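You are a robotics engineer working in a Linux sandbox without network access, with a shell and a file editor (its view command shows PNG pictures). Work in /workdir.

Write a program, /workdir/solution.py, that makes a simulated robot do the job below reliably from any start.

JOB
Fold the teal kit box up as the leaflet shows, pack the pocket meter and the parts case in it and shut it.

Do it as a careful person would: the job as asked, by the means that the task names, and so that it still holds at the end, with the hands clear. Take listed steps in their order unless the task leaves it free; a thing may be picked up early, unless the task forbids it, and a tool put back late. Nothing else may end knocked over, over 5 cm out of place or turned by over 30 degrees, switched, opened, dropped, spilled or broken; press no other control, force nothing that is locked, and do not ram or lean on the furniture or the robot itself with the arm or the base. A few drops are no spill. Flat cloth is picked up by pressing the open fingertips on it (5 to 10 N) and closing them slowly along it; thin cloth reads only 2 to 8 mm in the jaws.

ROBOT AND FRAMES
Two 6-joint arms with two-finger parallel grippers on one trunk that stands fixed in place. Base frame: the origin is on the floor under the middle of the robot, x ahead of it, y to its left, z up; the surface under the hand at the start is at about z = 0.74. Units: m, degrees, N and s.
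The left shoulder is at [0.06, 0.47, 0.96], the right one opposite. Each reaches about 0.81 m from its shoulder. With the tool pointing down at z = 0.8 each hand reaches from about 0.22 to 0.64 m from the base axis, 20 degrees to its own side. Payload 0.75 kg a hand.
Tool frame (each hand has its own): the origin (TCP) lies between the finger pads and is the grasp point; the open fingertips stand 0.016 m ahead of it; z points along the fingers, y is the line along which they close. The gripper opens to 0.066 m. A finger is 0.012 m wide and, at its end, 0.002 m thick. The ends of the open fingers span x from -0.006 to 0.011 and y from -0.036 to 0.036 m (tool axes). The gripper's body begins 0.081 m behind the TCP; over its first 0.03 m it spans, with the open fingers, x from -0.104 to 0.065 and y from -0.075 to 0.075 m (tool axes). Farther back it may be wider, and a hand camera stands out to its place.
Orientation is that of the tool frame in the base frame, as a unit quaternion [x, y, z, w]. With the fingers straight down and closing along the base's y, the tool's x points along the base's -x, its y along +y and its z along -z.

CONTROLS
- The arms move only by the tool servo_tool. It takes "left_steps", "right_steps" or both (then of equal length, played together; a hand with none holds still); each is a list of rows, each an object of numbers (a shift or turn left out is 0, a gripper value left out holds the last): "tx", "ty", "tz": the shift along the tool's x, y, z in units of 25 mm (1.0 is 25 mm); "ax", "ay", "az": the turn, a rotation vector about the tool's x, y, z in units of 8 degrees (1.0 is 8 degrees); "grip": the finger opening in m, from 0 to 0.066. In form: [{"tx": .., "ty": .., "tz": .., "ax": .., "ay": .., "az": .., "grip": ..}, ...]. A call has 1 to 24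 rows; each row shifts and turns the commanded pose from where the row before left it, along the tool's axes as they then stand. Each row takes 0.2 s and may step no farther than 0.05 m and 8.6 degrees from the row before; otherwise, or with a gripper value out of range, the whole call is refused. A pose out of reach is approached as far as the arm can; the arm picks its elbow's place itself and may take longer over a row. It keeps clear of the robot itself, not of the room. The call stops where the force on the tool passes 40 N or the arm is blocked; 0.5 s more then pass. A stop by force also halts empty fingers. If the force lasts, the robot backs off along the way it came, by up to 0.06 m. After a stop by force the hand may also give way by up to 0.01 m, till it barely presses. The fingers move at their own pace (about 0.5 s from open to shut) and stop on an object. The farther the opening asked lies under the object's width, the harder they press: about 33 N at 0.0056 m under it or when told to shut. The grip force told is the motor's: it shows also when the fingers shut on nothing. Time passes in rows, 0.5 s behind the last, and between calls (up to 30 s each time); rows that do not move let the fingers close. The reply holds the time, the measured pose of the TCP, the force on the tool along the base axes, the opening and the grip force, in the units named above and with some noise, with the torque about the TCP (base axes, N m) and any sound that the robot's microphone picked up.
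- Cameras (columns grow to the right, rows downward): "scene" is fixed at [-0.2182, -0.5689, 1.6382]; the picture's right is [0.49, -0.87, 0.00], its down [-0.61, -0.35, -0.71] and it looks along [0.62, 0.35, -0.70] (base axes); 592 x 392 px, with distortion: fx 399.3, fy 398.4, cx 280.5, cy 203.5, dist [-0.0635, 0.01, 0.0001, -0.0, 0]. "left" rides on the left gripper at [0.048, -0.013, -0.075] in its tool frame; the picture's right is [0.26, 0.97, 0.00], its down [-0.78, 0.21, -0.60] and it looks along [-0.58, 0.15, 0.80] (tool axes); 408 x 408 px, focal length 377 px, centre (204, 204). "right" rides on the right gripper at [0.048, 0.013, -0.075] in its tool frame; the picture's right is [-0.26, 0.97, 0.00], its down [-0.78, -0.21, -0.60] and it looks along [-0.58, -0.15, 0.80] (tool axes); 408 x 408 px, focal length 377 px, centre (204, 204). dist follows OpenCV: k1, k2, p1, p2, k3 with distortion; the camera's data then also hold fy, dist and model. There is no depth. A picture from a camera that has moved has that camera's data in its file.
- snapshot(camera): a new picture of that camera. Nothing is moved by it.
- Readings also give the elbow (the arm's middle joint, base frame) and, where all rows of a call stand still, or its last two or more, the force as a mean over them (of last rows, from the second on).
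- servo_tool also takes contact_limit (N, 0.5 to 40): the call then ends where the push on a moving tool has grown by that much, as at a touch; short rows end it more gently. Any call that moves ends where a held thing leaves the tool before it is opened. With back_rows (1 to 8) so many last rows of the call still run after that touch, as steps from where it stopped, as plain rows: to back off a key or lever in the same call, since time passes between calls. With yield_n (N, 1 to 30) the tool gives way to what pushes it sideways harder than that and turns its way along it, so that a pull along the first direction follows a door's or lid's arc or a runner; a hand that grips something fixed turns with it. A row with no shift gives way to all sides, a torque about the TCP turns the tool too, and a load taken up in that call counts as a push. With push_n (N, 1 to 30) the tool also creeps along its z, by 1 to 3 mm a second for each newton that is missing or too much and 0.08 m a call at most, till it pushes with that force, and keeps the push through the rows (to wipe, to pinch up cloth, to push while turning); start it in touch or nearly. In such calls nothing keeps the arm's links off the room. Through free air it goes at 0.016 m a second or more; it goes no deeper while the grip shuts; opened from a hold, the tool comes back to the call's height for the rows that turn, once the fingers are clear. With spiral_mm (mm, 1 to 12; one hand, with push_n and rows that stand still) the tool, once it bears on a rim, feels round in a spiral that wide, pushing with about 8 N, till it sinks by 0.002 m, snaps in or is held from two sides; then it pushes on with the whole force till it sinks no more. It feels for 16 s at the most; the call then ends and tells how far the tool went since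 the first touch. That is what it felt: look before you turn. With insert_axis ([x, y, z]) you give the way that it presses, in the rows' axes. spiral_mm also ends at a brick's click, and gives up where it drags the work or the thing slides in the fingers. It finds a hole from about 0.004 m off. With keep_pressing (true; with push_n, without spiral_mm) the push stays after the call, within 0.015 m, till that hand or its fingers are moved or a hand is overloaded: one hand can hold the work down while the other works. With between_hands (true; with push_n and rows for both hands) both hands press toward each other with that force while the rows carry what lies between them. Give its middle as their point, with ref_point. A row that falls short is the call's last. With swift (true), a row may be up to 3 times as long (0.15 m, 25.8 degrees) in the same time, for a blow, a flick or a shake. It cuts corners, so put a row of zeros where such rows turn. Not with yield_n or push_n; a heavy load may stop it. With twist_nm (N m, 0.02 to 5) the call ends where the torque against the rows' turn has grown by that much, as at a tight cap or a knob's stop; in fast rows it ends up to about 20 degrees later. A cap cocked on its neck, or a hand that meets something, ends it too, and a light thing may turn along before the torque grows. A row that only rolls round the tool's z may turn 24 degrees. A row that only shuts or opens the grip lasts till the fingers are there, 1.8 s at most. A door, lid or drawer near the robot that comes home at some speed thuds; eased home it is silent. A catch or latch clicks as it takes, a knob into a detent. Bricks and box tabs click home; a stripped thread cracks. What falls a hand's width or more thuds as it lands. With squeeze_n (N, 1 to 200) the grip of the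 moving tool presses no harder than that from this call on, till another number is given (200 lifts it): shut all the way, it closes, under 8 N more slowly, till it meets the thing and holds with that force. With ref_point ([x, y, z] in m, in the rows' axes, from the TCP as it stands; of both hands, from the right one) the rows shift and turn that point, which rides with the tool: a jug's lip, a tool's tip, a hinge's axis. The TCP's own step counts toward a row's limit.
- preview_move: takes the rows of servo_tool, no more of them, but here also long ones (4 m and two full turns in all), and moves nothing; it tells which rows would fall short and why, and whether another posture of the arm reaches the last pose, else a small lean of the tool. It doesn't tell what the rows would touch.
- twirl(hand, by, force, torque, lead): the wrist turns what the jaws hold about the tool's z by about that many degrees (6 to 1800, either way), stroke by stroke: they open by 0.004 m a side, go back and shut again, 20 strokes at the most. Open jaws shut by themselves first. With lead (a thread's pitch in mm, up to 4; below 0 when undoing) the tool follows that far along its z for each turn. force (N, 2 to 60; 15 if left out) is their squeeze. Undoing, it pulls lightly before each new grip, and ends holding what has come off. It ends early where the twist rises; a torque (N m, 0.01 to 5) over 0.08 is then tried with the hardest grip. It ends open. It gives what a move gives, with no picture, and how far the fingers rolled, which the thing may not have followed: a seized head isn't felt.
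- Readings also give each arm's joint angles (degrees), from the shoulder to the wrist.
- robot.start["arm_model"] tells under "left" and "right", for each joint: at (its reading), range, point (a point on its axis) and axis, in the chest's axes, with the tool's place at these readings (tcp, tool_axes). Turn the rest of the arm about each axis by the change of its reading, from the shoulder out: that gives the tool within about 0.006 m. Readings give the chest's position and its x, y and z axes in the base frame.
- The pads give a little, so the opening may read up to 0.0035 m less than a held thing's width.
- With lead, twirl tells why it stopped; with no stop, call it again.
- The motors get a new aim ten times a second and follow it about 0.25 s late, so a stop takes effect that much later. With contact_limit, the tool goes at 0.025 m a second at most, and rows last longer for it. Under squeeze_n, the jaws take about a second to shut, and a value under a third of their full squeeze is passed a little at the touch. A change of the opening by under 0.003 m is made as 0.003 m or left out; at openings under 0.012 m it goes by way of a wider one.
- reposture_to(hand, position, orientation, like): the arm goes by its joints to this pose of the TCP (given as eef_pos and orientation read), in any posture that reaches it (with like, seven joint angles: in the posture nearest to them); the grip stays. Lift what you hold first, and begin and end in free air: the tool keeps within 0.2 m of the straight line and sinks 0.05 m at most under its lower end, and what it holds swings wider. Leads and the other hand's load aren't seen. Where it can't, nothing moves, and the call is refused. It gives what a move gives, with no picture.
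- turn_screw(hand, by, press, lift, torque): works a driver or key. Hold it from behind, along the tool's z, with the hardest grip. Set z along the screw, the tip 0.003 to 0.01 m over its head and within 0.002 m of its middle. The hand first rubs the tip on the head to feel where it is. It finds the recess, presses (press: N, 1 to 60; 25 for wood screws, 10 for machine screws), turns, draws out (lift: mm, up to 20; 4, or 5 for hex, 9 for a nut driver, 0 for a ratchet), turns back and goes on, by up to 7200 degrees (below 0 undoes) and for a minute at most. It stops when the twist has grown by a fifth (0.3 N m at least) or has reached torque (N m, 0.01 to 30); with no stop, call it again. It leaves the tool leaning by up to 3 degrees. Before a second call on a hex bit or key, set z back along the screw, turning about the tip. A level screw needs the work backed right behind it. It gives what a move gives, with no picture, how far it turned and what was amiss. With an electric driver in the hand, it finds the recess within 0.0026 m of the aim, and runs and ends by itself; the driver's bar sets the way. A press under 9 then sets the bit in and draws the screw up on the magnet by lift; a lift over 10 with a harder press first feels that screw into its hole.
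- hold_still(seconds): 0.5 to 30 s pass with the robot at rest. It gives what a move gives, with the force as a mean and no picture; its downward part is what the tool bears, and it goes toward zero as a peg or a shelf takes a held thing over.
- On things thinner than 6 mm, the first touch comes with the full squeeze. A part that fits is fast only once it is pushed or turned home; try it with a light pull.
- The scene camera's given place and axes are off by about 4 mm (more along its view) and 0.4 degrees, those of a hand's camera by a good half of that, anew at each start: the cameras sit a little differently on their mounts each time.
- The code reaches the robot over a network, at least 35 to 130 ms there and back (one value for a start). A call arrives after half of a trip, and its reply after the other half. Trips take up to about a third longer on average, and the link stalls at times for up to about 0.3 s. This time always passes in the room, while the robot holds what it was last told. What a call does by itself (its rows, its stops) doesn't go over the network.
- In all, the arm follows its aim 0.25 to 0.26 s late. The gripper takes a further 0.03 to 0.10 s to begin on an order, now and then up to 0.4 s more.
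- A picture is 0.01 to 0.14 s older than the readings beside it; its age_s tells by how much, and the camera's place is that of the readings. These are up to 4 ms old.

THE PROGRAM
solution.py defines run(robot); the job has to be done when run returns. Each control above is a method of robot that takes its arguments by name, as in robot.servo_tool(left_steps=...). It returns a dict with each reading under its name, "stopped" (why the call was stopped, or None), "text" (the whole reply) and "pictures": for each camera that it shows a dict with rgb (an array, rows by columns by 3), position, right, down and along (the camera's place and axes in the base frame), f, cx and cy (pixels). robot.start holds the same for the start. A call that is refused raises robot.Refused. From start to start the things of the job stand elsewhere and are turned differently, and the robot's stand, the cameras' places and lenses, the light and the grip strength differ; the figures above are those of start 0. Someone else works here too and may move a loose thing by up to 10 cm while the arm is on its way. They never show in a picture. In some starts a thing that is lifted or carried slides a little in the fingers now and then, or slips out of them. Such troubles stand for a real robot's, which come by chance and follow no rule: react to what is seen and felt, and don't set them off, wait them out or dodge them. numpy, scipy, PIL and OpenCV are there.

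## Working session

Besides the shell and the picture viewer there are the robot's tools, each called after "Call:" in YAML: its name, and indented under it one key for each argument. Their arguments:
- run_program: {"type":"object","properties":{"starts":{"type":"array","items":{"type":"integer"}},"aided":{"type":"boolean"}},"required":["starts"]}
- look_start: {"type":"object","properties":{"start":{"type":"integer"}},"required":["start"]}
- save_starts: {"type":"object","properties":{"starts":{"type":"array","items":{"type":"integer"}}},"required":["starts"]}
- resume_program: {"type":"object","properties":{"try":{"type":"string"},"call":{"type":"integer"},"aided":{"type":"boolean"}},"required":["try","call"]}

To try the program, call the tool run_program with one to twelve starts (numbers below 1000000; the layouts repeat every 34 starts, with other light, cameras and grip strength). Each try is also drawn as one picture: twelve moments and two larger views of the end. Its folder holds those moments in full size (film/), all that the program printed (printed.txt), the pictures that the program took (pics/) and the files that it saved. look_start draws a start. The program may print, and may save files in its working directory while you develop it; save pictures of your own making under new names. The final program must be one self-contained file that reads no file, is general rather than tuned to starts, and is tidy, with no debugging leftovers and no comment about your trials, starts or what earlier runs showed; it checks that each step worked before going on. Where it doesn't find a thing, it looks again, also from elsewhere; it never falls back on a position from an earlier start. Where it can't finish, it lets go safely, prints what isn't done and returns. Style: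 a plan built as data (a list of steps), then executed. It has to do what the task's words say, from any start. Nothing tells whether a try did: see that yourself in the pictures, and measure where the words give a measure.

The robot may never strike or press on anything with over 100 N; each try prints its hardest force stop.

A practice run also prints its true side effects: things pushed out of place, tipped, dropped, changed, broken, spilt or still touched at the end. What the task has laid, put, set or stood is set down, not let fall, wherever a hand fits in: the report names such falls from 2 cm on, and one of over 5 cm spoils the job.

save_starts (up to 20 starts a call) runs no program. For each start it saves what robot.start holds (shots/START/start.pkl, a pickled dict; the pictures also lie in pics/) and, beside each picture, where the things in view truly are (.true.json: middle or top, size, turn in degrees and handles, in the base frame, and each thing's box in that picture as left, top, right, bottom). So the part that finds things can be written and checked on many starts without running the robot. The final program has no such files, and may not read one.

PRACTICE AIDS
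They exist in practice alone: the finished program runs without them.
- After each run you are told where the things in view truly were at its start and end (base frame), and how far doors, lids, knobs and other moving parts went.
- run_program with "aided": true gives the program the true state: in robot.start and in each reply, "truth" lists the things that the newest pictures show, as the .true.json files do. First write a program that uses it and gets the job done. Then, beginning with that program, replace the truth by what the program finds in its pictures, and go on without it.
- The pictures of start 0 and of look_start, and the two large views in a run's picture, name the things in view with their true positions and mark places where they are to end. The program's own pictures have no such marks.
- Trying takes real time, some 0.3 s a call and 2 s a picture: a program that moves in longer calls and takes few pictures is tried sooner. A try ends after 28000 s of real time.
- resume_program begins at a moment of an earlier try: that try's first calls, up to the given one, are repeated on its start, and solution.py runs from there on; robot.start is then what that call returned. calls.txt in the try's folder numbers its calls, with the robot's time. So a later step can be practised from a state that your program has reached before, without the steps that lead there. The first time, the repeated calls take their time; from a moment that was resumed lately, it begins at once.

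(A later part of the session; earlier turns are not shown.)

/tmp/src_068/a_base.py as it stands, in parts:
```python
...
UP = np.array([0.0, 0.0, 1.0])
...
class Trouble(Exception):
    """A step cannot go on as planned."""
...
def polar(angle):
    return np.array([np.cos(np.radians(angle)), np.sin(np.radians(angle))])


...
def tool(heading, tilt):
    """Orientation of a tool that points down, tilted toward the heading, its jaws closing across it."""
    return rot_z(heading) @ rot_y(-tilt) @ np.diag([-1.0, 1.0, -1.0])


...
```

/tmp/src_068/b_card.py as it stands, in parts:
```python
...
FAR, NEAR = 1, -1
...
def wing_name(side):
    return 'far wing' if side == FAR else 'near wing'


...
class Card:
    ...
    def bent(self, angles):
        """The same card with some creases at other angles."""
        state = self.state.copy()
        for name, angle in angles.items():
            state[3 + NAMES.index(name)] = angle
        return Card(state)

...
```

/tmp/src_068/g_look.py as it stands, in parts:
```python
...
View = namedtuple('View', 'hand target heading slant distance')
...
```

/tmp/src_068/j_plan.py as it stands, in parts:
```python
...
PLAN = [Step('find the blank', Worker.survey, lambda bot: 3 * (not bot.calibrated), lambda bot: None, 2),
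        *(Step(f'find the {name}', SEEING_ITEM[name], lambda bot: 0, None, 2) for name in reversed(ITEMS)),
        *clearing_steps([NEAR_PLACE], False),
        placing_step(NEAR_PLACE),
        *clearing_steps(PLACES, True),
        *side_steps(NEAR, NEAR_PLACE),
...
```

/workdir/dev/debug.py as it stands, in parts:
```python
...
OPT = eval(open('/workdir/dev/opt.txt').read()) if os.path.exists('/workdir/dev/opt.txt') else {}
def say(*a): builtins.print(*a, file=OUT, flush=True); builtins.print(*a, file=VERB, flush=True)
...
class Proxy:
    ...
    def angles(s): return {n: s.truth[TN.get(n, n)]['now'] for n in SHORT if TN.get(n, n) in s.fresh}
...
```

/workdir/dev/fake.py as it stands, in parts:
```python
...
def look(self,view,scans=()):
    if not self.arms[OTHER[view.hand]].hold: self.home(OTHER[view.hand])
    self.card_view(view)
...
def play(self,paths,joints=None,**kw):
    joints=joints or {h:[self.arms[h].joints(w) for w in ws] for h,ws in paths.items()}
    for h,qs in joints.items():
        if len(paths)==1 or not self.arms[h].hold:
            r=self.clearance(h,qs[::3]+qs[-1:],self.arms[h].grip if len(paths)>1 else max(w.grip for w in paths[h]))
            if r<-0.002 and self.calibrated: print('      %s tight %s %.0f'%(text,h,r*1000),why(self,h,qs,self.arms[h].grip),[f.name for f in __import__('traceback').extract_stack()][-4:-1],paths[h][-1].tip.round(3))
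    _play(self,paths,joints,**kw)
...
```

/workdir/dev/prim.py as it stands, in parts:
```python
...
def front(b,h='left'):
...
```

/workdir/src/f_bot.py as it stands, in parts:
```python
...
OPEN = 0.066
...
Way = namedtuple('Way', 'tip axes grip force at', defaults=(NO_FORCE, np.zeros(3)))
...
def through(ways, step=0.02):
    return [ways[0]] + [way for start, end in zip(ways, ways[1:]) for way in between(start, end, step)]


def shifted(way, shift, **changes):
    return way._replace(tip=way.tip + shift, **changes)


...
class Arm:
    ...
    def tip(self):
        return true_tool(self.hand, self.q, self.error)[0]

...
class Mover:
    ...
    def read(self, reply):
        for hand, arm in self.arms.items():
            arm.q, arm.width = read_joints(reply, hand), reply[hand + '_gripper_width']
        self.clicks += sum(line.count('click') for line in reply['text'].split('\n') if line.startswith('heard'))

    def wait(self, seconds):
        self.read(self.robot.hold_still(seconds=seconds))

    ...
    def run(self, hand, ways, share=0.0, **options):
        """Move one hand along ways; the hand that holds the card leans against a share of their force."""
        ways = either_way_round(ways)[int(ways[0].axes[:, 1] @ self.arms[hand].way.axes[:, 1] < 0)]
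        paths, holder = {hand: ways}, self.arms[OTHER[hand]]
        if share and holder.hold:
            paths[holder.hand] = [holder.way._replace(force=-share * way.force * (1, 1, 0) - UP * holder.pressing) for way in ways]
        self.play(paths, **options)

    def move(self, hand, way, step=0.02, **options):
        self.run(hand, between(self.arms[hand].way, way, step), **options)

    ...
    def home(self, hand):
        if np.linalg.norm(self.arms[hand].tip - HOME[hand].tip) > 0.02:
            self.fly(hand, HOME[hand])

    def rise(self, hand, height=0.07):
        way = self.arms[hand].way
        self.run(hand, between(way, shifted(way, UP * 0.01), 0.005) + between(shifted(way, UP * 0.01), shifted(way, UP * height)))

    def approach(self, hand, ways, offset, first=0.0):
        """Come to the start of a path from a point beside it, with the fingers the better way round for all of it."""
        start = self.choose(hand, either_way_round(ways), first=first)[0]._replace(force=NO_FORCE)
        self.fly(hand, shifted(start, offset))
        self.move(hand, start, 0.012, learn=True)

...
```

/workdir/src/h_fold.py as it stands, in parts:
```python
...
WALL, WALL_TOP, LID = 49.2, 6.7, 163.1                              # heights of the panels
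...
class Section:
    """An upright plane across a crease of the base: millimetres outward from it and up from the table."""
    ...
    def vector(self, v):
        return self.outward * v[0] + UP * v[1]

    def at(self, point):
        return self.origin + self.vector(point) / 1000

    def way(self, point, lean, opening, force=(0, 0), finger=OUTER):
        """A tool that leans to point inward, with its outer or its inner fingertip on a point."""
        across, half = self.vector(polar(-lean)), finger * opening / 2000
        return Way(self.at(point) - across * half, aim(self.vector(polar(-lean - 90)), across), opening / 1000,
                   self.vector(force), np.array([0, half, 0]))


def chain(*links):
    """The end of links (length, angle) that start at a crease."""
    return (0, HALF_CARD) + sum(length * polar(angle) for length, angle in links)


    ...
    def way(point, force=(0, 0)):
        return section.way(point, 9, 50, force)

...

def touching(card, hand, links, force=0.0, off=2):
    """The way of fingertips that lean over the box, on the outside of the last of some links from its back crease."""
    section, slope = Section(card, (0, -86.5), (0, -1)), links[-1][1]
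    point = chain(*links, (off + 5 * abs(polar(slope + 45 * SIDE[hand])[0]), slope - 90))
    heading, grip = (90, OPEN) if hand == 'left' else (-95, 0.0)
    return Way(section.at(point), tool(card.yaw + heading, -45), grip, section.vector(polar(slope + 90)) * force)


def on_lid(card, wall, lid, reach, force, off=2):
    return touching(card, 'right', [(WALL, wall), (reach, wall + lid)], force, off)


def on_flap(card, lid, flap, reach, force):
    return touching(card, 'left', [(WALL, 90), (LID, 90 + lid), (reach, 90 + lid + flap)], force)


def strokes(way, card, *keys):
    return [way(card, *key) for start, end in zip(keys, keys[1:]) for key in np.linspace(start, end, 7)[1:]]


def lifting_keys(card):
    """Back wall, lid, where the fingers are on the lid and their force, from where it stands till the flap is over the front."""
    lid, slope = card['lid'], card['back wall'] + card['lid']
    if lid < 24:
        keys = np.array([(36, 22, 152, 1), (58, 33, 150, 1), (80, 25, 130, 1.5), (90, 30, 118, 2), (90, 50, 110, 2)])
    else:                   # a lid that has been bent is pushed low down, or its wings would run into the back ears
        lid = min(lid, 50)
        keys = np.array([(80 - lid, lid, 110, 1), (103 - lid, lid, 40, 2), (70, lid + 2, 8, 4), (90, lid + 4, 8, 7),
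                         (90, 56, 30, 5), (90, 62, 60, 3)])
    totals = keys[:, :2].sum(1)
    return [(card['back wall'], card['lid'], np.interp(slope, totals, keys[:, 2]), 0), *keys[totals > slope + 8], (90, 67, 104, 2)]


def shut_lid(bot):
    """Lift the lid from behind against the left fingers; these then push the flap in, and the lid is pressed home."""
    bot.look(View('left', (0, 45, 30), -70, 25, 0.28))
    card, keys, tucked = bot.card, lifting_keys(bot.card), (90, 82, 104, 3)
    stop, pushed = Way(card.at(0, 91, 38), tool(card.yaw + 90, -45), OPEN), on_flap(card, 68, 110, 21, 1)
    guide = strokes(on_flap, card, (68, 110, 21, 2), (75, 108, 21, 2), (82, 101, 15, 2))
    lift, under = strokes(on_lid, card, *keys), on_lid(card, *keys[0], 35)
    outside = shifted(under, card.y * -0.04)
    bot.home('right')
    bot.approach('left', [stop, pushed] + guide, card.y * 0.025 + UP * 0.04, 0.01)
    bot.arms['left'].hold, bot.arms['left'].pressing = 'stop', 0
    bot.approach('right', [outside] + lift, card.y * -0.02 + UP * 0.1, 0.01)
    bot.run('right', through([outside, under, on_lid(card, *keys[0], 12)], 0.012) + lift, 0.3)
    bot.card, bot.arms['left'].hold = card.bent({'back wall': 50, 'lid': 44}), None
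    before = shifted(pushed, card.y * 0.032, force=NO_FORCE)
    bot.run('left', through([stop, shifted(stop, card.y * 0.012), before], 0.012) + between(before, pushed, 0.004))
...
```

```bash
cd /workdir; cut -c1-230 runs/071_start36/verb.txt | tail -n +9 | sed 's/fw=89 wt=90 iw=[0-9]* //; s/fs=.*//'
```

```text
#407 1116s approach/move l tip [-0.1 91.6 37.1] err [-0.1 0.6 -0.9] F [-5 6 6] w66.1 q [-32 32 116 -92 37 -48] | [0.365 0.011 1.   ] bw=14 fl=82 
#408 1120s approach/fly r tip [-0.5 -352.4 110.8] err [-0.5 -0.7 0.2] F [2 -0 5] w0.0 q [-4 12 131 56 57 49] | [0.365 0.01  1.   ] bw=14 fl=82 
#409 1123s approach/move r tip [3.6 -334.0 11.4] err [3.6 -2.3 0.8] F [-8 -2 7] w0.0 q [-0 31 130 73 47 28] | [0.365 0.01  1.   ] bw=14 fl=82 
#411 1132s shut_lid/shut_lid r tip [-3.9 9.6 94.7] err [-3.9 1.9 -0.2] F [-8 -8 6] w0.0 q [50 34 96 65 28 90] | [0.365 0.01  1.   ] bw=90 lid=67 fl=82 
#411 1132s shut_lid/shut_lid l tip [0.0 91.2 38.2] err [0.0 0.2 0.2] F [3 -0 -2] w66.1 q [-32 32 116 -93 37 -48] | [0.365 0.01  1.   ] bw=90 lid=67 fl=82 
#412 1136s shut_lid/shut_lid l tip [-0.9 105.8 92.2] err [-0.9 -0.1 1.2] F [-9 7 5] w66.1 q [-31 22 118 -81 39 -61] | [0.365 0.01  1.   ] bw=90 lid=67 fl=82 
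#413 1139s shut_lid/shut_lid l tip [-1.4 114.0 59.4] err [-1.4 -0.9 1.3] F [2 -2 5] w66.1 q [-29 27 119 -88 39 -51] | [0.368 0.015 1.   ] bw=90 lid=76 fl=80 
#413 1139s shut_lid/shut_lid r tip [-0.5 18.5 78.4] err [-0.5 2.7 8.3] F [-9 -13 11] w0.0 q [50 37 95 70 27 84] | [0.368 0.015 1.   ] bw=90 lid=76 fl=80 
   !! shut the lid: the flap has not gone in behind the front
#414 1142s perform/withdraw l tip [-2.2 134.4 112.1] err [-0.9 -0.9 2.1] F [-1 -1 -10] w66.1 q [-27 17 121 -77 42 -62] | [0.368 0.015 1.   ] bw=90 lid=76 fl=79 
#415 1144s perform/withdraw r tip [-4.7 -1.9 115.8] err [-2.3 1.2 -3.3] F [-2 -1 -9] w15.1 q [49 30 99 65 29 90] | [0.364 0.016 1.   ] bw=82 lid=61 fl=78 
#416 1150s home/fly l tip [-32.3 315.4 181.6] err [1.6 -0.0 1.6] F [11 -7 -2] w66.1 q [-23 -11 127 -9 55 16] | [0.364 0.016 1.   ] bw=82 lid=61 fl=78 
#417 1155s view/fly r tip [-135.7 -155.8 303.9] err [-1.5 0.9 0.1] F [1 0 -8] w65.8 q [53 -3 95 14 83 30] | [0.362 0.016 0.   ] lid=44 fl=78 fwg=88 nwg=88 nbe=89
   look #418 0.87 pose [365 21] 0.1 err [2.6 5.1] 0.1 fw=89 wt=91/90 iw=90 bw=50? lid=43 fl=80/78 
   act #418
#419 1159s home/fly r tip [-37.1 -350.4 177.7] err [-1.8 0.7 -2.3] F [12 5 1] w65.8 q [26 -11 127 1 55 -14] | [0.362 0.016 0.   ] bw=50 lid=44 fl=78 fwg=88 nwg=88
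#420 1163s view/fly l tip [-35.9 108.4 194.4] err [-0.5 0.1 0.9] F [-9 6 2] w66.1 q [-28 14 108 -61 66 -21] | [0.362 0.016 0.   ] bw=50 lid=44 fl=78 
   look #421 0.99 pose [364 18] 0.3 err [2.5 1.5] 0.3 fw=89 wt=91/90 iw=90 bw=50 lid=43 fl=80/78 
#422 1166s approach/fly l tip [-1.1 118.5 76.4] err [-1.1 2.5 -1.6] F [4 0 5] w66.1 q [-29 24 120 -83 39 -56] | [0.362 0.016 0.   ] bw=50 lid=44 fl=78 
#423 1168s approach/move l tip [-0.4 91.9 37.0] err [-0.4 0.9 -1.0] F [-7 7 6] w66.1 q [-32 32 117 -93 37 -48] | [0.362 0.014 1.   ] bw=49 lid=43 fl=78 
#425 1176s approach/fly r tip [1.6 -211.0 214.4] err [1.6 1.7 3.2] F [-11 -2 -1] w0.0 q [23 -0 122 54 51 85] | [0.362 0.014 1.   ] bw=49 lid=43 fl=78 
#426 1178s approach/move r tip [-0.8 -194.9 110.0] err [-0.8 -2.3 -1.2] F [3 1 5] w0.0 q [26 15 127 72 40 62] | [0.362 0.014 1.   ] bw=49 lid=43 fl=78 
#428 1188s shut_lid/shut_lid r tip [-3.4 5.6 89.6] err [-3.4 -2.1 -5.3] F [-9 -12 4] w0.0 q [50 34 97 65 27 89] | [0.362 0.013 0.   ] fw=89 wt=89 iw=90 bw=90 lid=68 fl=78 
#428 1188s shut_lid/shut_lid l tip [-0.6 91.6 37.7] err [-0.6 0.6 -0.3] F [1 0 -3] w66.1 q [-32 32 117 -92 37 -48] | [0.362 0.013 0.   ] fw=89 wt=89 iw=90 bw=90 lid=68 fl=78 
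#429 1192s shut_lid/shut_lid l tip [2.1 70.5 89.9] err [2.1 -0.4 -1.1] F [-8 9 5] w66.1 q [-35 25 113 -80 36 -65] | [0.362 0.013 0.   ] fw=89 wt=89 iw=90 bw=85 lid=74 fl=91 
#430 1195s shut_lid/shut_lid l tip [-0.7 80.9 56.8] err [-0.7 0.9 -1.3] F [-3 4 5] w66.1 q [-34 29 116 -89 36 -54] | [0.365 0.013 1.   ] fw=90 wt=90 iw=89 bw=91 lid=75 fl=95 
#430 1195s shut_lid/shut_lid r tip [-0.2 16.8 80.1] err [-0.2 1.0 9.9] F [-10 -17 17] w0.0 q [50 36 95 69 27 86] | [0.365 0.013 1.   ] fw=90 wt=90 iw=89 bw=91 lid=75 fl=95 
   !! shut the lid: the flap has not gone in behind the front
#431 1198s perform/withdraw l tip [0.5 101.2 113.1] err [1.2 -0.8 3.1] F [0 1 -8] w66.1 q [-31 19 118 -78 39 -65] | [0.365 0.014 1.   ] bw=90 lid=75 fl=95 
#432 1200s perform/withdraw r tip [-4.9 -4.8 119.3] err [-3.0 -0.2 -1.7] F [-1 0 -8] w15.1 q [49 29 99 64 29 90] | [0.362 0.014 1.   ] bw=82 lid=61 fl=82 
#433 1206s home/fly l tip [-34.5 311.9 181.9] err [-1.5 -0.8 1.9] F [10 -6 -2] w66.1 q [-24 -11 127 -9 56 16] | [0.362 0.014 1.   ] bw=82 lid=61 fl=82 
#435 1212s view/fly r tip [-135.9 -156.9 304.5] err [-1.7 -0.2 0.7] F [9 12 5] w66.1 q [53 -3 95 15 83 31] | [ 0.355  0.016 -1.   ] lid=44 fl=82 fwg=88 nwg=88 nbe=89
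   look #436 0.88 pose [358 23] -0.6 err [2.6 7.1] 0.4 fw=90 wt=91/90 iw=90 bw=48? lid=46 fl=81 
   act #436
#437 1216s home/fly r tip [-23.2 -353.3 180.6] err [0.7 0.0 0.6] F [12 7 2] w66.1 q [26 -11 127 1 55 -14] | [ 0.355  0.016 -1.   ] bw=50 lid=44 fl=82 fwg=88 nwg=88
#438 1220s view/fly l tip [-33.5 105.3 195.8] err [2.0 -2.9 2.4] F [-10 6 -0] w66.1 q [-28 14 108 -61 66 -20] | [ 0.355  0.016 -1.   ] bw=50 lid=44 fl=82 
   look #439 0.99 pose [357 18] -0.5 err [2.2 1.8] 0.5 fw=89 wt=91/90 iw=90 bw=48/50 lid=46 fl=81 
#440 1224s approach/fly l tip [0.9 117.3 78.2] err [0.9 1.3 0.2] F [3 0 5] w66.1 q [-29 23 121 -84 39 -54] | [ 0.355  0.016 -1.   ] bw=50 lid=44 fl=82 
#441 1225s approach/move l tip [-1.1 92.6 37.1] err [-1.1 1.6 -0.9] F [-7 7 7] w66.1 q [-32 31 118 -93 37 -47] | [0.355 0.015 0.   ] bw=50 lid=44 fl=82 
#443 1232s approach/fly r tip [0.6 -211.4 207.8] err [0.6 0.8 0.4] F [-7 -4 1] w0.0 q [24 -1 124 54 49 84] | [0.355 0.014 0.   ] bw=50 lid=44 fl=82 
#444 1235s approach/move r tip [-0.1 -193.6 108.4] err [-0.1 -1.3 1.0] F [3 -1 5] w0.0 q [27 14 129 75 39 59] | [0.355 0.014 0.   ] bw=50 lid=44 fl=82 
#446 1245s shut_lid/shut_lid r tip [-4.4 4.9 89.2] err [-4.4 -2.8 -5.7] F [-7 -11 4] w0.0 q [51 33 98 66 26 89] | [0.356 0.014 0.   ] bw=90 lid=68 fl=82 
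#446 1245s shut_lid/shut_lid l tip [0.8 91.7 38.0] err [0.8 0.7 -0.0] F [-1 0 -2] w66.1 q [-32 31 117 -93 37 -47] | [0.356 0.014 0.   ] bw=90 lid=68 fl=82 
#447 1249s shut_lid/shut_lid l tip [-1.9 71.3 89.8] err [-1.9 0.5 -1.2] F [-8 9 5] w66.1 q [-35 24 115 -81 37 -63] | [0.356 0.013 0.   ] bw=85 lid=74 fl=89 
#448 1252s shut_lid/shut_lid l tip [0.9 80.1 57.4] err [0.9 0.1 -0.7] F [2 3 7] w66.1 q [-34 29 116 -89 37 -54] | [0.359 0.014 0.   ] fw=90 wt=90 iw=89 bw=91 lid=75 fl=97 
#448 1252s shut_lid/shut_lid r tip [-0.5 17.9 80.2] err [-0.5 2.1 10.1] F [-10 -19 18] w0.0 q [51 36 97 72 25 84] | [0.359 0.014 0.   ] fw=90 wt=90 iw=89 bw=91 lid=75 fl=97 
   !! shut the lid: the flap has not gone in behind the front
#449 1254s perform/withdraw l tip [2.3 101.2 109.7] err [1.4 -0.1 -0.3] F [-1 -1 -10] w66.1 q [-31 19 118 -78 39 -65] | [0.359 0.013 0.   ] bw=88 lid=85 fl=92 
#450 1257s perform/withdraw r tip [-8.7 -3.8 108.6] err [-4.5 1.9 -1.4] F [-0 0 -8] w15.1 q [50 29 101 65 27 91] | [0.358 0.013 0.   ] bw=87 lid=86 fl=91 
#451 1263s home/fly l tip [-27.9 311.3 180.9] err [1.9 -0.7 0.9] F [12 -6 -2] w66.1 q [-24 -11 127 -9 55 17] | [0.358 0.013 0.   ] bw=87 lid=86 fl=91 
#452 1268s view/fly r tip [-134.9 -157.5 303.0] err [-0.8 -0.8 -0.9] F [-0 -0 -7] w65.8 q [55 -3 96 14 83 33] | [0.358 0.013 0.   ] lid=86 fl=91 nwg=88 nbe=89
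   look #453 0.96 pose [361 18] 0.1 err [3.2 5.4] 0.1 fw=89 wt=91/90 iw=90 bw=87? lid=87 fl=81/91 
   act #453
#454 1271s home/fly r tip [-30.4 -347.7 180.8] err [1.6 0.7 0.8] F [11 5 0] w65.8 q [26 -11 127 1 55 -14] | [0.358 0.013 0.   ] bw=87 fl=91 fbe=89 nbe=89
#455 1276s view/fly l tip [-35.9 104.8 193.4] err [-0.4 -3.4 0.0] F [-11 6 0] w66.1 q [-29 14 108 -62 65 -21] | [0.358 0.013 0.   ] bw=87 lid=86 fl=91 
   look #456 0.96 pose [360 15] 0.4 err [2.0 1.7] 0.4 fw=89 wt=91/90 iw=90 bw=87 lid=86 fl=81/91 
#457 1279s approach/fly l tip [-1.2 117.8 76.9] err [-1.2 1.8 -1.1] F [3 0 3] w66.1 q [-29 23 121 -84 39 -55] | [0.358 0.013 0.   ] bw=87 lid=86 fl=91 
#458 1280s approach/move l tip [0.1 92.1 37.0] err [0.1 1.1 -1.0] F [-7 7 6] w66.1 q [-33 31 117 -94 36 -47] | [0.358 0.011 1.   ] bw=58 lid=52 fl=83 
#460 1288s approach/fly r tip [-1.8 -93.8 194.8] err [-1.8 0.9 -1.4] F [-8 -9 1] w0.0 q [40 11 111 54 39 96] | [0.358 0.011 1.   ] bw=51 lid=49 fl=82 
#461 1291s approach/move r tip [0.7 -72.9 103.7] err [0.7 1.8 7.5] F [-11 -14 14] w0.0 q [42 24 113 76 31 72] | [0.361 0.013 1.   ] fw=90 wt=90 iw=90 bw=60 lid=62 fl=82 
   >> #462 stopped in row 7 (right hand): the force on the tool passed its limit at 40 N (the readings are from after the stop); the commanded pose is now the me
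#462 1292s shut_lid/shut_lid r tip [24.4 -53.1 102.3] err [24.4 -60.8 7.4] F [10 7 -2] w0.0 q [43 27 106 72 29 78] | [0.382 0.028 3.   ] fw=90 wt=90 iw=90 bw=64 lid=60 fl=82 
#462 1292s shut_lid/shut_lid l tip [12.2 107.8 32.7] err [12.2 16.8 -5.3] F [-0 3 1] w66.1 q [-31 31 118 -93 36 -48] | [0.382 0.028 3.   ] fw=90 wt=90 iw=90 bw=64 lid=60 fl=82 
   !! shut the lid: the move was stopped: stopped in row 7 (right hand): the force on the tool passed its limit at 40 N (the readings ar
#463 1295s perform/withdraw r tip [16.5 -71.7 142.5] err [-4.7 2.6 -0.8] F [-2 0 -8] w15.1 q [41 20 109 63 32 87] | [0.374 0.01  0.   ] bw=59 lid=56 fl=82 
#464 1298s perform/withdraw l tip [-6.0 108.9 109.7] err [-2.1 -3.2 -0.3] F [-0 -0 -9] w66.1 q [-31 18 120 -78 39 -63] | [0.375 0.007 0.   ] bw=59 lid=56 fl=82 
#466 1305s home/fly l tip [-29.3 314.4 178.9] err [-1.3 -1.1 -1.1] F [11 -6 -3] w66.1 q [-24 -11 128 -9 55 17] | [0.375 0.007 0.   ] bw=59 lid=56 fl=82 
#468 1311s view/fly r tip [-133.8 -155.6 305.7] err [0.4 1.1 1.9] F [0 -0 -8] w65.8 q [54 -3 95 14 83 32] | [0.374 0.007 0.   ] lid=51 fl=82 fwg=85 nwg=86 nbe=91
   look #469 0.91 pose [376 13] -0.2 err [2.4 6.3] -0.2 fw=90 wt=91/90 iw=90 bw=51? lid=52 fl=82 
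   act #469
#470 1314s home/fly r tip [-44.0 -341.7 182.0] err [1.2 1.8 2.0] F [11 6 1] w65.8 q [26 -11 127 1 55 -14] | [0.374 0.007 0.   ] bw=52 lid=51 fl=82 fwg=85 nwg=86
#471 1317s view/fly l tip [-37.0 105.8 194.4] err [-1.6 -2.4 1.0] F [-11 6 0] w66.1 q [-28 17 104 -62 67 -21] | [0.374 0.007 0.   ] bw=52 lid=51 fl=82 
   look #472 0.99 pose [376 9] -0.1 err [2.0 1.8] -0.1 fw=89 wt=91/90 iw=90 bw=51 lid=52 fl=82 
#473 1321s approach/fly l tip [-1.8 115.6 76.8] err [-1.8 -0.4 -1.2] F [3 1 5] w66.1 q [-29 26 116 -82 40 -57] | [0.374 0.007 0.   ] bw=52 lid=51 fl=82 
#474 1322s approach/move l tip [2.5 88.5 45.6] err [2.5 -2.5 7.6] F [-9 10 14] w66.1 q [-32 33 112 -90 38 -52] | [0.376 0.003 0.   ] fw=90 wt=89 iw=90 bw=51 lid=50 fl=82 
#476 1329s approach/fly r tip [2.1 -204.8 183.8] err [2.1 0.7 -3.2] F [-11 -4 0] w0.0 q [22 5 122 56 49 79] | [0.376 0.002 0.   ] fw=90 wt=89 iw=90 bw=51 lid=50 fl=82 
#477 1332s approach/move r tip [-1.7 -185.5 86.8] err [-1.7 -0.1 -0.3] F [-4 -3 5] w0.0 q [25 20 125 75 40 56] | [0.376 0.002 0.   ] fw=90 wt=89 iw=90 bw=51 lid=50 fl=82 
   >> #478 stopped in row 19 (right hand): the force on the tool passed its limit at 40 N (the readings are from after the stop); the commanded pose is now the m
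#478 1336s shut_lid/shut_lid r tip [7.9 -86.8 67.9] err [7.9 -94.5 -27.0] F [3 5 0] w0.0 q [38 29 112 84 32 59] | [0.382 0.007 1.   ] fw=90 wt=89 iw=90 bw=71 lid=57 fl=82 
#478 1336s shut_lid/shut_lid l tip [7.3 93.6 45.3] err [7.3 2.6 7.3] F [-1 3 2] w65.8 q [-31 32 113 -90 38 -50] | [0.382 0.007 1.   ] fw=90 wt=89 iw=90 bw=71 lid=57 fl=82 
   !! shut the lid: the move was stopped: stopped in row 19 (right hand): the force on the tool passed its limit at 40 N (the readings a
#479 1339s perform/withdraw r tip [3.9 -109.6 105.4] err [-1.6 -1.3 -4.6] F [2 2 -8] w15.1 q [35 22 116 75 34 68] | [0.379 0.003 0.   ] fw=89 wt=89 iw=90 bw=52 lid=51 fl=82 
#480 1342s perform/withdraw l tip [1.7 111.1 109.4] err [-0.1 -0.5 -0.6] F [0 1 -10] w66.1 q [-30 21 115 -76 40 -65] | [0.379 0.003 0.   ] fw=89 wt=89 iw=90 bw=52 lid=51 fl=82 
#482 1348s home/fly l tip [-46.4 321.5 179.8] err [0.0 0.3 -0.2] F [10 -5 -2] w66.1 q [-23 -11 128 -9 55 17] | [0.379 0.003 0.   ] fw=89 wt=89 iw=90 bw=52 lid=51 fl=82 
#485 1356s view/fly r tip [-133.2 -154.5 303.9] err [1.0 2.2 0.1] F [9 11 5] w65.8 q [51 -2 94 14 83 29] | [0.379 0.003 0.   ] fw=89 wt=89 iw=90 lid=51 fl=82 fwg=85 nwg=86 nbe=91
   look #486 0.91 pose [381 9] 0.1 err [2.3 6.5] 0.1 fw=91 wt=91/89 iw=90 bw=51? lid=53 fl=83 
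   !! Not done: shut the lid
#487 1360s home/fly r tip [-51.7 -338.3 178.6] err [0.2 1.1 -1.4] F [11 6 1] w65.8 q [26 -11 127 1 55 -14] | [0.379 0.003 0.   ] fw=89 wt=89 iw=90 bw=52 lid=51 fl=82 fwg=85 nwg=86
end #487 1360s real 295s cpu 9s
```

```bash
cd /workdir; python3 - <<'E'
s=open('/workdir/src/h_fold.py').read()
k=s.index('def touching')
s=s[:k]+'''def on_lid(card, wall, lid, reach, force, off=2):
    """The way of shut fingers that push on the lid so far from its crease, or on the back wall if that is negative."""
    section = Section(card, (0, -86.5), (0, -1))
    slope = wall + lid * (reach > 0)
    point = chain((WALL, wall), (reach, slope), (off + 5 * abs(polar(slope - 45)[0]), slope - 90))
    return Way(section.at(point), tool(card.yaw - 95, -45), 0.0, section.vector(polar(slope + 90)) * force)


def at_front(card, y, z, tilt, force):
    """The way of open fingers that come over the front and push toward the back."""
    return Way(card.at(0, y, z), tool(card.yaw + 90, -tilt), OPEN, card.y * -force)


def strokes(way, card, *keys):
    return [way(card, *key) for start, end in zip(keys, keys[1:]) for key in np.linspace(start, end, 7)[1:]]


def lifting_keys(card):
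    """Keys for on_lid, from where the lid stands until its flap is over the front."""
    lid, slope = min(card['lid'], 50), card['back wall'] + card['lid']
    if lid < 24:
        keys = [(36, 22, 152, 1), (58, 33, 150, 1), (80, 25, 130, 1.5), (90, 30, 118, 2), (90, 50, 110, 2)]
    else:                   # a lid that has been bent would bend on too early, and its wings would run into the back ears
        keys = [(35, lid, 110, 1), (50, lid, 30, 2), (62, lid, -4, 3), (90, lid, -8, 6), (90, lid + 4, 8, 6),
                (90, 56, 30, 5), (90, 62, 60, 3)]
    slopes, reaches = np.array([(key[0] + key[1], key[2]) for key in keys]).T
    return [(card['back wall'], card['lid'], np.interp(slope, slopes, reaches), 0),
            *(key for key, later in zip(keys, slopes > slope + 8) if later), (90, 67, 104, 2.5)]


TUCKED = (90, 82, 104, 3)


def tuck_lid(bot):
    """Lift the lid from behind while the left fingers stop the box; these then guide the flap in behind the front."""
    card, keys = bot.card, lifting_keys(bot.card)
    stop, pushed = (93, 38, 45, 0), (73, 61, 30, 3)
    push = strokes(at_front, card, stop, (104, 61, 30, 0), (88, 61, 30, 1), pushed)
    lift, under = strokes(on_lid, card, *keys), on_lid(card, *keys[0], 35)
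    outside = shifted(under, card.y * -0.04)
    bot.home('right')
    bot.approach('left', [at_front(card, *stop)] + push, card.y * 0.03 + UP * 0.03, 0.01)
    bot.arms['left'].hold, bot.arms['left'].pressing = 'stop', 0
    bot.approach('right', [outside] + lift, card.y * -0.02 + UP * 0.1, 0.01)
    bot.run('right', through([outside, under, on_lid(card, *keys[0], 12)], 0.012) + lift, 0.3)
    bot.card, bot.arms['left'].hold = card.bent({'back wall': 50, 'lid': 44}), None
    bot.run('left', push)
    bot.play({'left': strokes(at_front, card, pushed, (74, 60, 30, 3), (80, 60, 35, 2)),
              'right': strokes(on_lid, card, keys[-1], (90, 76, 104, 3), TUCKED)})
    bot.move('left', at_front(card, 125, 100, 35, 0), 0.008)
    if abs(bot.arms['right'].tip[2] - on_lid(card, *TUCKED).tip[2]) > 0.007:
        raise Trouble('the flap has not gone in behind the front')


def shut_lid(bot):
    """Tuck the lid in unless it is so already, and keep it pressed home until its creases have set."""
    bot.look(View('left', (0, 45, 30), -70, 25, 0.28))
    card = bot.card
    if card['back wall'] + card['lid'] < 160:
        tuck_lid(bot)
    else:
        bot.home('left')
        bot.approach('right', [on_lid(card, *TUCKED, 6)], UP * 0.05, 0.01)
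    bot.run('right', strokes(on_lid, card, TUCKED, (90, 89.5, 114, 4)))
    bot.wait(30)
    bot.card = card.bent({'back wall': 90, 'lid': 90, 'flap': 90, wing_name(FAR): 90, wing_name(NEAR): 90})
    bot.rise('right', 0.1)

'''
open('/workdir/src/h_fold.py','w').write(s)
E
python3 dev/fake.py 28 0 | tail -4
cat > dev/hook.py <<'E'
_af = at_front; _sl = shut_lid
def shut_lid(bot):
    global at_front
    G['shuts'] = G.get('shuts', 0) + 1
    at_front = _af if G['shuts'] > OPT.get('spoil', 0) else lambda card, y, *k: _af(card, max(y, 104) if k[0] > 45 else y, *k)
    _sl(bot)
    if OPT.get('nudge') and not G.get('nudged'):
        G['nudged'] = 1
        for k in range(2): bot.wait(30); say('   waited', bot.robot.angles())
        card = bot.card; bot.home('right'); bot.approach('left', [_af(card, 88, 38, 45, 0)], card.y * 0.03 + UP * 0.03, 0.01); bot.wait(5); bot.move('left', _af(card, 130, 90, 45, 0))
PLAN[-1] = PLAN[-1]._replace(act=shut_lid)
E
echo "dict(hook=1,nudge=1)" > dev/opt.txt; ./mk
cat > vv <<'E'
#!/bin/bash
cut -c1-250 /workdir/runs/$1/verb.txt | tail -n +${2:-7} | sed -E 's/fw=[0-9]+ wt=[0-9]+ iw=[0-9]+ //; s/ (fs|fwg|ffe|fbe|ns|nwg|nfe|nbe)=[0-9?/]+//g; s/ q \[[^]]*\]//' | grep -v "home/fly\|view/fly\|waited"
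E
chmod +x vv
```

```text
== start 0
    3 put the pocket meter out of the way [ 0.44  0.3  27.  ] [0.52 0.38 0.  ] 0
      24 fold in the near wing tight right -8 (-8, 'joint', (47, -6, 147, 80, 10, 11)) ['fold_wing', 'bend', 'run'] [ 0.316 -0.192  0.861]
   time 974 calls 299
1911 solution.py
```

Call:
resume_program:
  try: "068_start36"
  call: 400
  aided: true

```text
start 36: the program ran to its end; ended at 1325 s after 41 calls; force stops 0; side effects: none; picture: runs/072_start36/film.png
truly, at the start (base frame, m): teal kit box middle [0.425, -0.064, 0.741], turned 157.0 degrees; pocket meter middle [0.312, 0.273, 0.748], turned 66.0 degrees; teal kit box inside top [0.424, -0.066, 0.743], turned 157.0 degrees; parts case middle [0.357, -0.4, 0.751], turned -47.0 degrees; teal kit box right front ear middle [0.367, 0.083, 0.742], turned to -0.0 degrees (shut 90.0, open 0.0); teal kit box right side middle [0.322, -0.02, 0.742], turned to -0.0 degrees (shut 90.0, open 0.0); teal kit box front wall middle [0.468, 0.038, 0.741], turned to -0.0 degrees (shut 90.0, open 0.0); teal kit box wall top middle [0.479, 0.064, 0.741], turned to -0.0 degrees (shut 90.0, open 0.0); teal kit box inner wall middle [0.49, 0.089, 0.741], turned to -0.0 degrees (shut 90.0, open 0.0); teal kit box lid middle [0.339, -0.264, 0.742], turned to 0.0 degrees (shut 90.0, open 0.0); teal kit box back wall middle [0.381, -0.166, 0.741], turned to -0.0 degrees (shut 90.0, open 0.0); teal kit box right lid wing middle [0.245, -0.227, 0.742], turned to -0.0 degrees (shut 90.0, open 0.0); teal kit box left lid wing middle [0.431, -0.306, 0.742], turned to 0.0 degrees (shut 90.0, open 0.0); teal kit box right back ear middle [0.279, -0.122, 0.741], turned to 0.0 degrees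 (shut 90.0, open 0.0); teal kit box left back ear middle [0.483, -0.209, 0.741], turned to 0.0 degrees (shut 90.0, open 0.0); teal kit box lid flap middle [0.299, -0.357, 0.741], turned to -0.0 degrees (shut 90.0, open 0.0)
truly, at the end (base frame, m): teal kit box middle [0.367, 0.007, 0.741], turned -179.0 degrees; orange pulley middle [0.351, 0.475, 0.762], turned 180.0 degrees; pulley rest middle [0.35, 0.475, 0.745], turned -90.0 degrees; teal kit box wall top middle [0.366, 0.09, 0.791], turned to 89.6 degrees (shut 90.0, open 0.0); teal kit box front wall middle [0.366, 0.094, 0.766], turned to 89.4 degrees (shut 90.0, open 0.0); teal kit box inner wall middle [0.366, 0.086, 0.766], turned to 89.5 degrees (shut 90.0, open 0.0); teal kit box lid flap middle [0.366, 0.083, 0.764], turned to 88.2 degrees (shut 90.0, open 0.0); teal kit box back wall middle [0.368, -0.08, 0.766], turned to 90.3 degrees (shut 90.0, open 0.0); green brush holder middle [0.384, 0.623, 0.777], turned -90.0 degrees; blue pole shoe middle [0.457, 0.623, 0.804], turned -90.0 degrees; teal kit box lid middle [0.367, 0.002, 0.787], turned to 92.0 degrees (shut 90.0, open 0.0); teal kit box right side middle [0.28, 0.005, 0.766], turned to 89.5 degrees (shut 90.0, open 0.0); teal kit box right lid wing middle [0.284, 0.003, 0.768], turned to 87.9 degrees (shut 90.0, open 0.0); teal kit box left lid wing middle [0.45, 0.006, 0.768], turned to 87.9 degrees (shut 90.0, open 0.0); teal kit box left side middle [0.454, 0.008, 0.766], turned to 89.5 degrees (shut 90.0, open 0.0)
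truly, parts that move: teal kit box right front ear turns from 90 (shut) to 0 (open) degrees: -0 at the start, -0 to -0 on the way, -0 at the end; teal kit box right side turns from 90 (shut) to 0 (open) degrees: -0 at the start, -0 to 89.5 on the way, 89.5 at the end; teal kit box front wall turns from 90 (shut) to 0 (open) degrees: -0 at the start, -0 to 89.4 on the way, 89.4 at the end; teal kit box wall top turns from 90 (shut) to 0 (open) degrees: -0 at the start, -0 to 89.8 on the way, 89.6 at the end; teal kit box inner wall turns from 90 (shut) to 0 (open) degrees: -0 at the start, -0 to 89.5 on the way, 89.5 at the end; teal kit box lid turns from 90 (shut) to 0 (open) degrees: 0 at the start, -0.9 to 92 on the way, 92 at the end; teal kit box back wall turns from 90 (shut) to 0 (open) degrees: -0 at the start, -0 to 90.5 on the way, 90.3 at the end; teal kit box right lid wing turns from 90 (shut) to 0 (open) degrees: -0 at the start, -0 to 87.9 on the way, 87.9 at the end
```

```bash
cd /workdir; ./vv 072_start36; grep waited runs/072_start36/out.txt
```

```text
   look #405 0.98 pose [368 15] 0.6 err [2.7 2.0] -0.4 fw=89 wt=92/90 iw=90 bw=12/14 lid=3/-1 fl=80/82
#406 1114s approach/fly l tip [-2.0 125.3 65.7] err [-2.0 2.3 -2.3] F [2 1 5] w66.1 | [0.365 0.013 1.   ] bw=14 fl=82
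#407 1115s approach/move l tip [-0.6 93.3 37.3] err [-0.6 0.3 -0.7] F [-8 7 6] w66.1 | [0.365 0.012 1.   ] bw=14 fl=82
#408 1120s approach/fly r tip [-1.4 -352.4 109.3] err [-1.4 -0.7 -1.3] F [-1 1 4] w0.0 | [0.365 0.012 1.   ] bw=14 fl=82
#409 1122s approach/move r tip [4.1 -334.9 11.5] err [4.1 -3.2 0.8] F [-8 -2 7] w0.0 | [0.365 0.012 1.   ] bw=14 fl=82
#411 1132s shut_lid/tuck_lid r tip [-3.8 10.5 95.4] err [-3.8 2.7 0.5] F [-3 -5 4] w0.0 | [0.365 0.011 1.   ] bw=90 lid=66 fl=82
#411 1132s shut_lid/tuck_lid l tip [-0.4 92.8 38.1] err [-0.4 -0.2 0.1] F [3 -2 -4] w66.1 | [0.365 0.011 1.   ] bw=90 lid=66 fl=82
#412 1136s shut_lid/tuck_lid l tip [-1.2 72.4 58.6] err [-1.2 -0.6 -2.4] F [-9 12 1] w66.1 | [0.366 0.011 1.   ] bw=90 lid=66 fl=101
#413 1140s shut_lid/tuck_lid l tip [-0.9 80.5 60.6] err [-0.9 0.5 0.6] F [6 -4 -2] w66.1 | [0.367 0.013 1.   ] bw=87 lid=86 fl=93
#413 1140s shut_lid/tuck_lid r tip [-2.2 15.0 67.8] err [-2.2 -0.8 -2.4] F [-8 -12 6] w0.0 | [0.367 0.013 1.   ] bw=87 lid=86 fl=93
#414 1142s tuck_lid/move l tip [-1.3 125.3 100.8] err [-1.3 0.3 0.8] F [10 -8 -8] w66.1 | [0.367 0.013 1.   ] bw=87 lid=86 fl=91
#415 1144s shut_lid/shut_lid r tip [-3.3 26.8 52.8] err [-3.3 -0.6 -4.4] F [-9 -11 8] w0.0 | [0.367 0.013 1.   ] bw=90 lid=91 fl=89
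#417 1176s shut_lid/rise r tip [-1.6 28.0 156.0] err [-1.6 0.5 -1.2] F [-0 -1 -8] w0.0 | [0.367 0.013 1.   ] bw=90 lid=92 fl=88
#421 1244s approach/fly l tip [-2.1 119.6 66.9] err [-2.1 1.6 -1.1] F [2 -2 5] w66.1 | [0.367 0.013 1.   ] bw=90 lid=92 fl=88
#422 1245s approach/move l tip [2.5 88.4 38.7] err [2.5 0.4 0.7] F [-7 7 6] w66.1 | [0.367 0.008 1.   ] bw=87 lid=84 fl=91
#424 1252s shut_lid/move l tip [0.0 130.4 90.1] err [0.0 0.4 0.1] F [10 -6 -9] w66.1 | [0.367 0.007 1.   ] bw=87 lid=84 fl=91
   look #428 0.93 pose [370 12] 0.8 err [2.9 5.0] -0.2 fw=88 wt=92/90 iw=90 bw=87? lid=85 fl=90
   act #428
   look #431 0.94 pose [369 9] 0.9 err [1.9 1.5] -0.1 fw=89 wt=92/90 iw=90 bw=87 lid=83 fl=90/91
#434 1280s approach/fly r tip [-2.2 17.2 126.3] err [-2.2 2.0 2.2] F [-9 -11 4] w0.0 | [0.367 0.007 1.   ] bw=87 lid=84 fl=91
#435 1281s approach/move r tip [-2.7 13.7 71.2] err [-2.7 -1.6 -2.9] F [3 2 5] w0.0 | [0.367 0.007 1.   ] bw=87 lid=84 fl=91
#436 1283s shut_lid/shut_lid r tip [-3.3 25.9 51.8] err [-3.3 -1.5 -5.4] F [-8 -10 7] w0.0 | [0.367 0.007 1.   ] bw=90 lid=92 fl=88
#438 1316s shut_lid/rise r tip [-0.5 28.7 160.4] err [-0.5 1.3 3.2] F [-1 -1 -8] w0.0 | [0.367 0.007 1.   ] bw=90 lid=92 fl=88
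   look #440 0.97 pose [370 12] 0.9 err [2.9 5.3] -0.1 fw=90 wt=92/90 iw=90 bw=91 lid=90? fl=90/88
   !! The box is folded, packed and shut.
end #441 1325s real 193s cpu 4s
   waited {'front wall': 89.4, 'wall top': 89.7, 'inner wall': 89.4, 'back wall': 90.4, 'lid': 91.9, 'flap': 88.4, 'far side': 89.4, 'far wing': 87.9, 'far back ear': 89.9, 'near side': 89.4, 'near wing': 87.8, 'near back ear': 89.9}
   waited {'front wall': 89.4, 'wall top': 89.7, 'inner wall': 89.4, 'back wall': 90.4, 'lid': 91.9, 'flap': 88.4, 'far side': 89.4, 'far wing': 87.9, 'far back ear': 89.9, 'near side': 89.4, 'near wing': 87.8, 'near back ear': 89.9}
```

```bash
cd /workdir; echo "dict(hook=1,spoil=1)" > dev/opt.txt; ./mk
```

```text
1911 solution.py
```

Call:
resume_program:
  try: "068_start36"
  call: 400
  aided: true

```text
start 36: the program ran to its end; ended at 1251 s after 41 calls; force stops 0; side effects: none; picture: runs/073_start36/film.png
truly, at the start (base frame, m): teal kit box middle [0.425, -0.064, 0.741], turned 157.0 degrees; pocket meter middle [0.312, 0.273, 0.748], turned 66.0 degrees; teal kit box inside top [0.424, -0.066, 0.743], turned 157.0 degrees; parts case middle [0.357, -0.4, 0.751], turned -47.0 degrees; teal kit box right front ear middle [0.367, 0.083, 0.742], turned to -0.0 degrees (shut 90.0, open 0.0); teal kit box right side middle [0.322, -0.02, 0.742], turned to -0.0 degrees (shut 90.0, open 0.0); teal kit box front wall middle [0.468, 0.038, 0.741], turned to -0.0 degrees (shut 90.0, open 0.0); teal kit box wall top middle [0.479, 0.064, 0.741], turned to -0.0 degrees (shut 90.0, open 0.0); teal kit box inner wall middle [0.49, 0.089, 0.741], turned to -0.0 degrees (shut 90.0, open 0.0); teal kit box lid middle [0.339,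 -0.264, 0.742], turned to 0.0 degrees (shut 90.0, open 0.0); teal kit box back wall middle [0.381, -0.166, 0.741], turned to -0.0 degrees (shut 90.0, open 0.0); teal kit box right lid wing middle [0.245, -0.227, 0.742], turned to -0.0 degrees (shut 90.0, open 0.0); teal kit box left lid wing middle [0.431, -0.306, 0.742], turned to 0.0 degrees (shut 90.0, open 0.0); teal kit box right back ear middle [0.279, -0.122, 0.741], turned to 0.0 degrees (shut 90.0, open 0.0); teal kit box left back ear middle [0.483, -0.209, 0.741], turned to 0.0 degrees (shut 90.0, open 0.0); teal kit box lid flap middle [0.299, -0.357, 0.741], turned to -0.0 degrees (shut 90.0, open 0.0)
truly, at the end (base frame, m): teal kit box middle [0.368, 0.023, 0.741], turned 180.0 degrees; pocket meter middle [0.372, 0.054, 0.751], turned 90.0 degrees; teal kit box inside top [0.368, 0.021, 0.743], turned 180.0 degrees; parts case middle [0.369, -0.019, 0.751], turned -90.0 degrees; orange pulley middle [0.351, 0.475, 0.762], turned 180.0 degrees; pulley rest middle [0.35, 0.475, 0.745], turned -90.0 degrees; teal kit box wall top middle [0.368, 0.106, 0.791], turned to 89.2 degrees (shut 90.0, open 0.0); teal kit box front wall middle [0.368, 0.11, 0.766], turned to 89.4 degrees (shut 90.0, open 0.0); teal kit box inner wall middle [0.368, 0.102, 0.766], turned to 90.0 degrees (shut 90.0, open 0.0); teal kit box back wall middle [0.367, -0.064, 0.766], turned to 90.4 degrees (shut 90.0, open 0.0); teal kit box right back ear middle [0.308, -0.06, 0.766], turned to 89.9 degrees (shut 90.0, open 0.0); teal kit box left back ear middle [0.426, -0.061, 0.766], turned to 89.9 degrees (shut 90.0, open 0.0); green brush holder middle [0.384, 0.623, 0.777], turned -90.0 degrees; teal kit box lid middle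 [0.368, 0.018, 0.787], turned to 91.9 degrees (shut 90.0, open 0.0); teal kit box right side middle [0.281, 0.023, 0.766], turned to 89.4 degrees (shut 90.0, open 0.0); teal kit box right lid wing middle [0.285, 0.021, 0.768], turned to 87.8 degrees (shut 90.0, open 0.0)
truly, parts that move: teal kit box right front ear turns from 90 (shut) to 0 (open) degrees: -0 at the start, -0 to -0 on the way, -0 at the end; teal kit box right side turns from 90 (shut) to 0 (open) degrees: -0 at the start, -0 to 89.4 on the way, 89.4 at the end; teal kit box front wall turns from 90 (shut) to 0 (open) degrees: -0 at the start, -0 to 90.1 on the way, 89.4 at the end; teal kit box wall top turns from 90 (shut) to 0 (open) degrees: -0 at the start, -0 to 89.8 on the way, 89.2 at the end; teal kit box inner wall turns from 90 (shut) to 0 (open) degrees: -0 at the start, -0 to 90 on the way, 90 at the end; teal kit box lid turns from 90 (shut) to 0 (open) degrees: 0 at the start, -0.9 to 91.9 on the way, 91.9 at the end; teal kit box back wall turns from 90 (shut) to 0 (open) degrees: -0 at the start, -0 to 90.5 on the way, 90.4 at the end; teal kit box right lid wing turns from 90 (shut) to 0 (open) degrees: -0 at the start, -0 to 87.8 on the way, 87.8 at the end
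```

```bash
cd /workdir; ./vv 073_start36 12
```

```text
#411 1132s shut_lid/tuck_lid r tip [-4.7 9.4 93.6] err [-4.7 1.7 -1.3] F [-7 -10 6] w0.0 | [0.365 0.011 1.   ] bw=90 lid=67 fl=82
#411 1132s shut_lid/tuck_lid l tip [-0.5 92.8 38.1] err [-0.5 -0.2 0.1] F [3 -1 -4] w66.1 | [0.365 0.011 1.   ] bw=90 lid=67 fl=82
#412 1137s shut_lid/tuck_lid l tip [-2.0 100.9 62.4] err [-2.0 -3.1 1.4] F [3 -1 -2] w66.1 | [0.365 0.011 1.   ] bw=90 lid=67 fl=82
#413 1140s shut_lid/tuck_lid l tip [-1.8 101.5 60.7] err [-1.8 -2.5 0.7] F [0 -2 4] w66.1 | [0.368 0.016 1.   ] bw=90 lid=76 fl=79
#413 1140s shut_lid/tuck_lid r tip [-1.3 18.3 77.8] err [-1.3 2.5 7.6] F [-8 -12 14] w0.0 | [0.368 0.016 1.   ] bw=90 lid=76 fl=79
#414 1142s tuck_lid/move l tip [0.0 125.0 101.2] err [0.0 -0.0 1.2] F [10 -7 -8] w66.1 | [0.368 0.016 1.   ] bw=90 lid=77 fl=78
   !! shut the lid: the flap has not gone in behind the front
#415 1144s perform/withdraw l tip [0.8 141.9 147.6] err [0.9 -0.2 1.7] F [0 -1 -8] w66.1 | [0.368 0.016 1.   ] bw=90 lid=77 fl=77
#416 1146s perform/withdraw r tip [-6.8 -2.1 116.6] err [-3.3 1.6 -1.4] F [1 1 -8] w15.1 | [0.367 0.016 1.   ] bw=82 lid=61 fl=75
   look #420 0.90 pose [365 22] -0.8 err [1.9 5.3] 0.2 fw=90 wt=92/90 iw=90 bw=50? lid=44 fl=79/75
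   act #420
   look #423 0.98 pose [365 19] -0.6 err [2.2 1.8] 0.4 fw=89 wt=92/90 iw=90 bw=50 lid=44 fl=79/75
#424 1170s approach/fly l tip [-1.8 125.1 66.7] err [-1.8 2.1 -1.3] F [2 -0 5] w66.1 | [ 0.363  0.017 -1.   ] bw=50 lid=44 fl=75
#425 1171s approach/move l tip [-0.8 95.3 38.4] err [-0.8 2.3 0.4] F [-7 7 7] w66.1 | [ 0.363  0.017 -1.   ] bw=50 lid=44 fl=75
#427 1178s approach/fly r tip [2.8 -212.7 174.3] err [2.8 1.2 2.4] F [-10 -5 1] w0.0 | [ 0.363  0.017 -1.   ] bw=50 lid=44 fl=75
#428 1180s approach/move r tip [0.3 -194.7 71.8] err [0.3 -0.8 -0.1] F [-8 -6 5] w0.0 | [ 0.363  0.017 -1.   ] bw=50 lid=44 fl=75
#430 1190s shut_lid/tuck_lid r tip [-5.2 6.4 90.9] err [-5.2 -1.4 -4.1] F [-8 -12 5] w0.0 | [0.366 0.019 0.   ] bw=90 lid=67 fl=75
#430 1190s shut_lid/tuck_lid l tip [1.5 95.5 38.7] err [1.5 2.5 0.7] F [-1 3 0] w66.1 | [0.366 0.019 0.   ] bw=90 lid=67 fl=75
#431 1194s shut_lid/tuck_lid l tip [-2.2 70.0 58.6] err [-2.2 -3.0 -2.4] F [-9 10 3] w66.1 | [0.366 0.019 0.   ] bw=90 lid=66 fl=110
#432 1197s shut_lid/tuck_lid l tip [-0.1 81.5 58.9] err [-0.1 1.5 -1.1] F [10 -5 -10] w66.1 | [0.368 0.023 0.   ] bw=87 lid=85 fl=118
#432 1197s shut_lid/tuck_lid r tip [-3.2 15.6 69.0] err [-3.2 -0.2 -1.1] F [-6 -11 8] w0.0 | [0.368 0.023 0.   ] bw=87 lid=85 fl=118
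#433 1200s tuck_lid/move l tip [0.6 125.9 101.3] err [0.6 0.9 1.3] F [10 -8 -8] w66.1 | [0.368 0.023 0.   ] bw=87 lid=86 fl=91
#434 1201s shut_lid/shut_lid r tip [-4.2 26.9 52.8] err [-4.2 -0.6 -4.4] F [-8 -10 7] w0.0 | [0.368 0.023 0.   ] bw=90 lid=91 fl=89
#436 1234s shut_lid/rise r tip [-5.0 28.0 155.6] err [-5.0 0.5 -1.6] F [-2 -1 -8] w0.0 | [0.368 0.023 0.   ] bw=90 lid=92 fl=88
   look #440 0.99 pose [371 28] -0.1 err [3.0 5.4] -0.1 fw=90 wt=92/89 iw=90 bw=90 lid=90? fl=90/88
   !! The box is folded, packed and shut.
end #441 1250s real 168s cpu 4s
```

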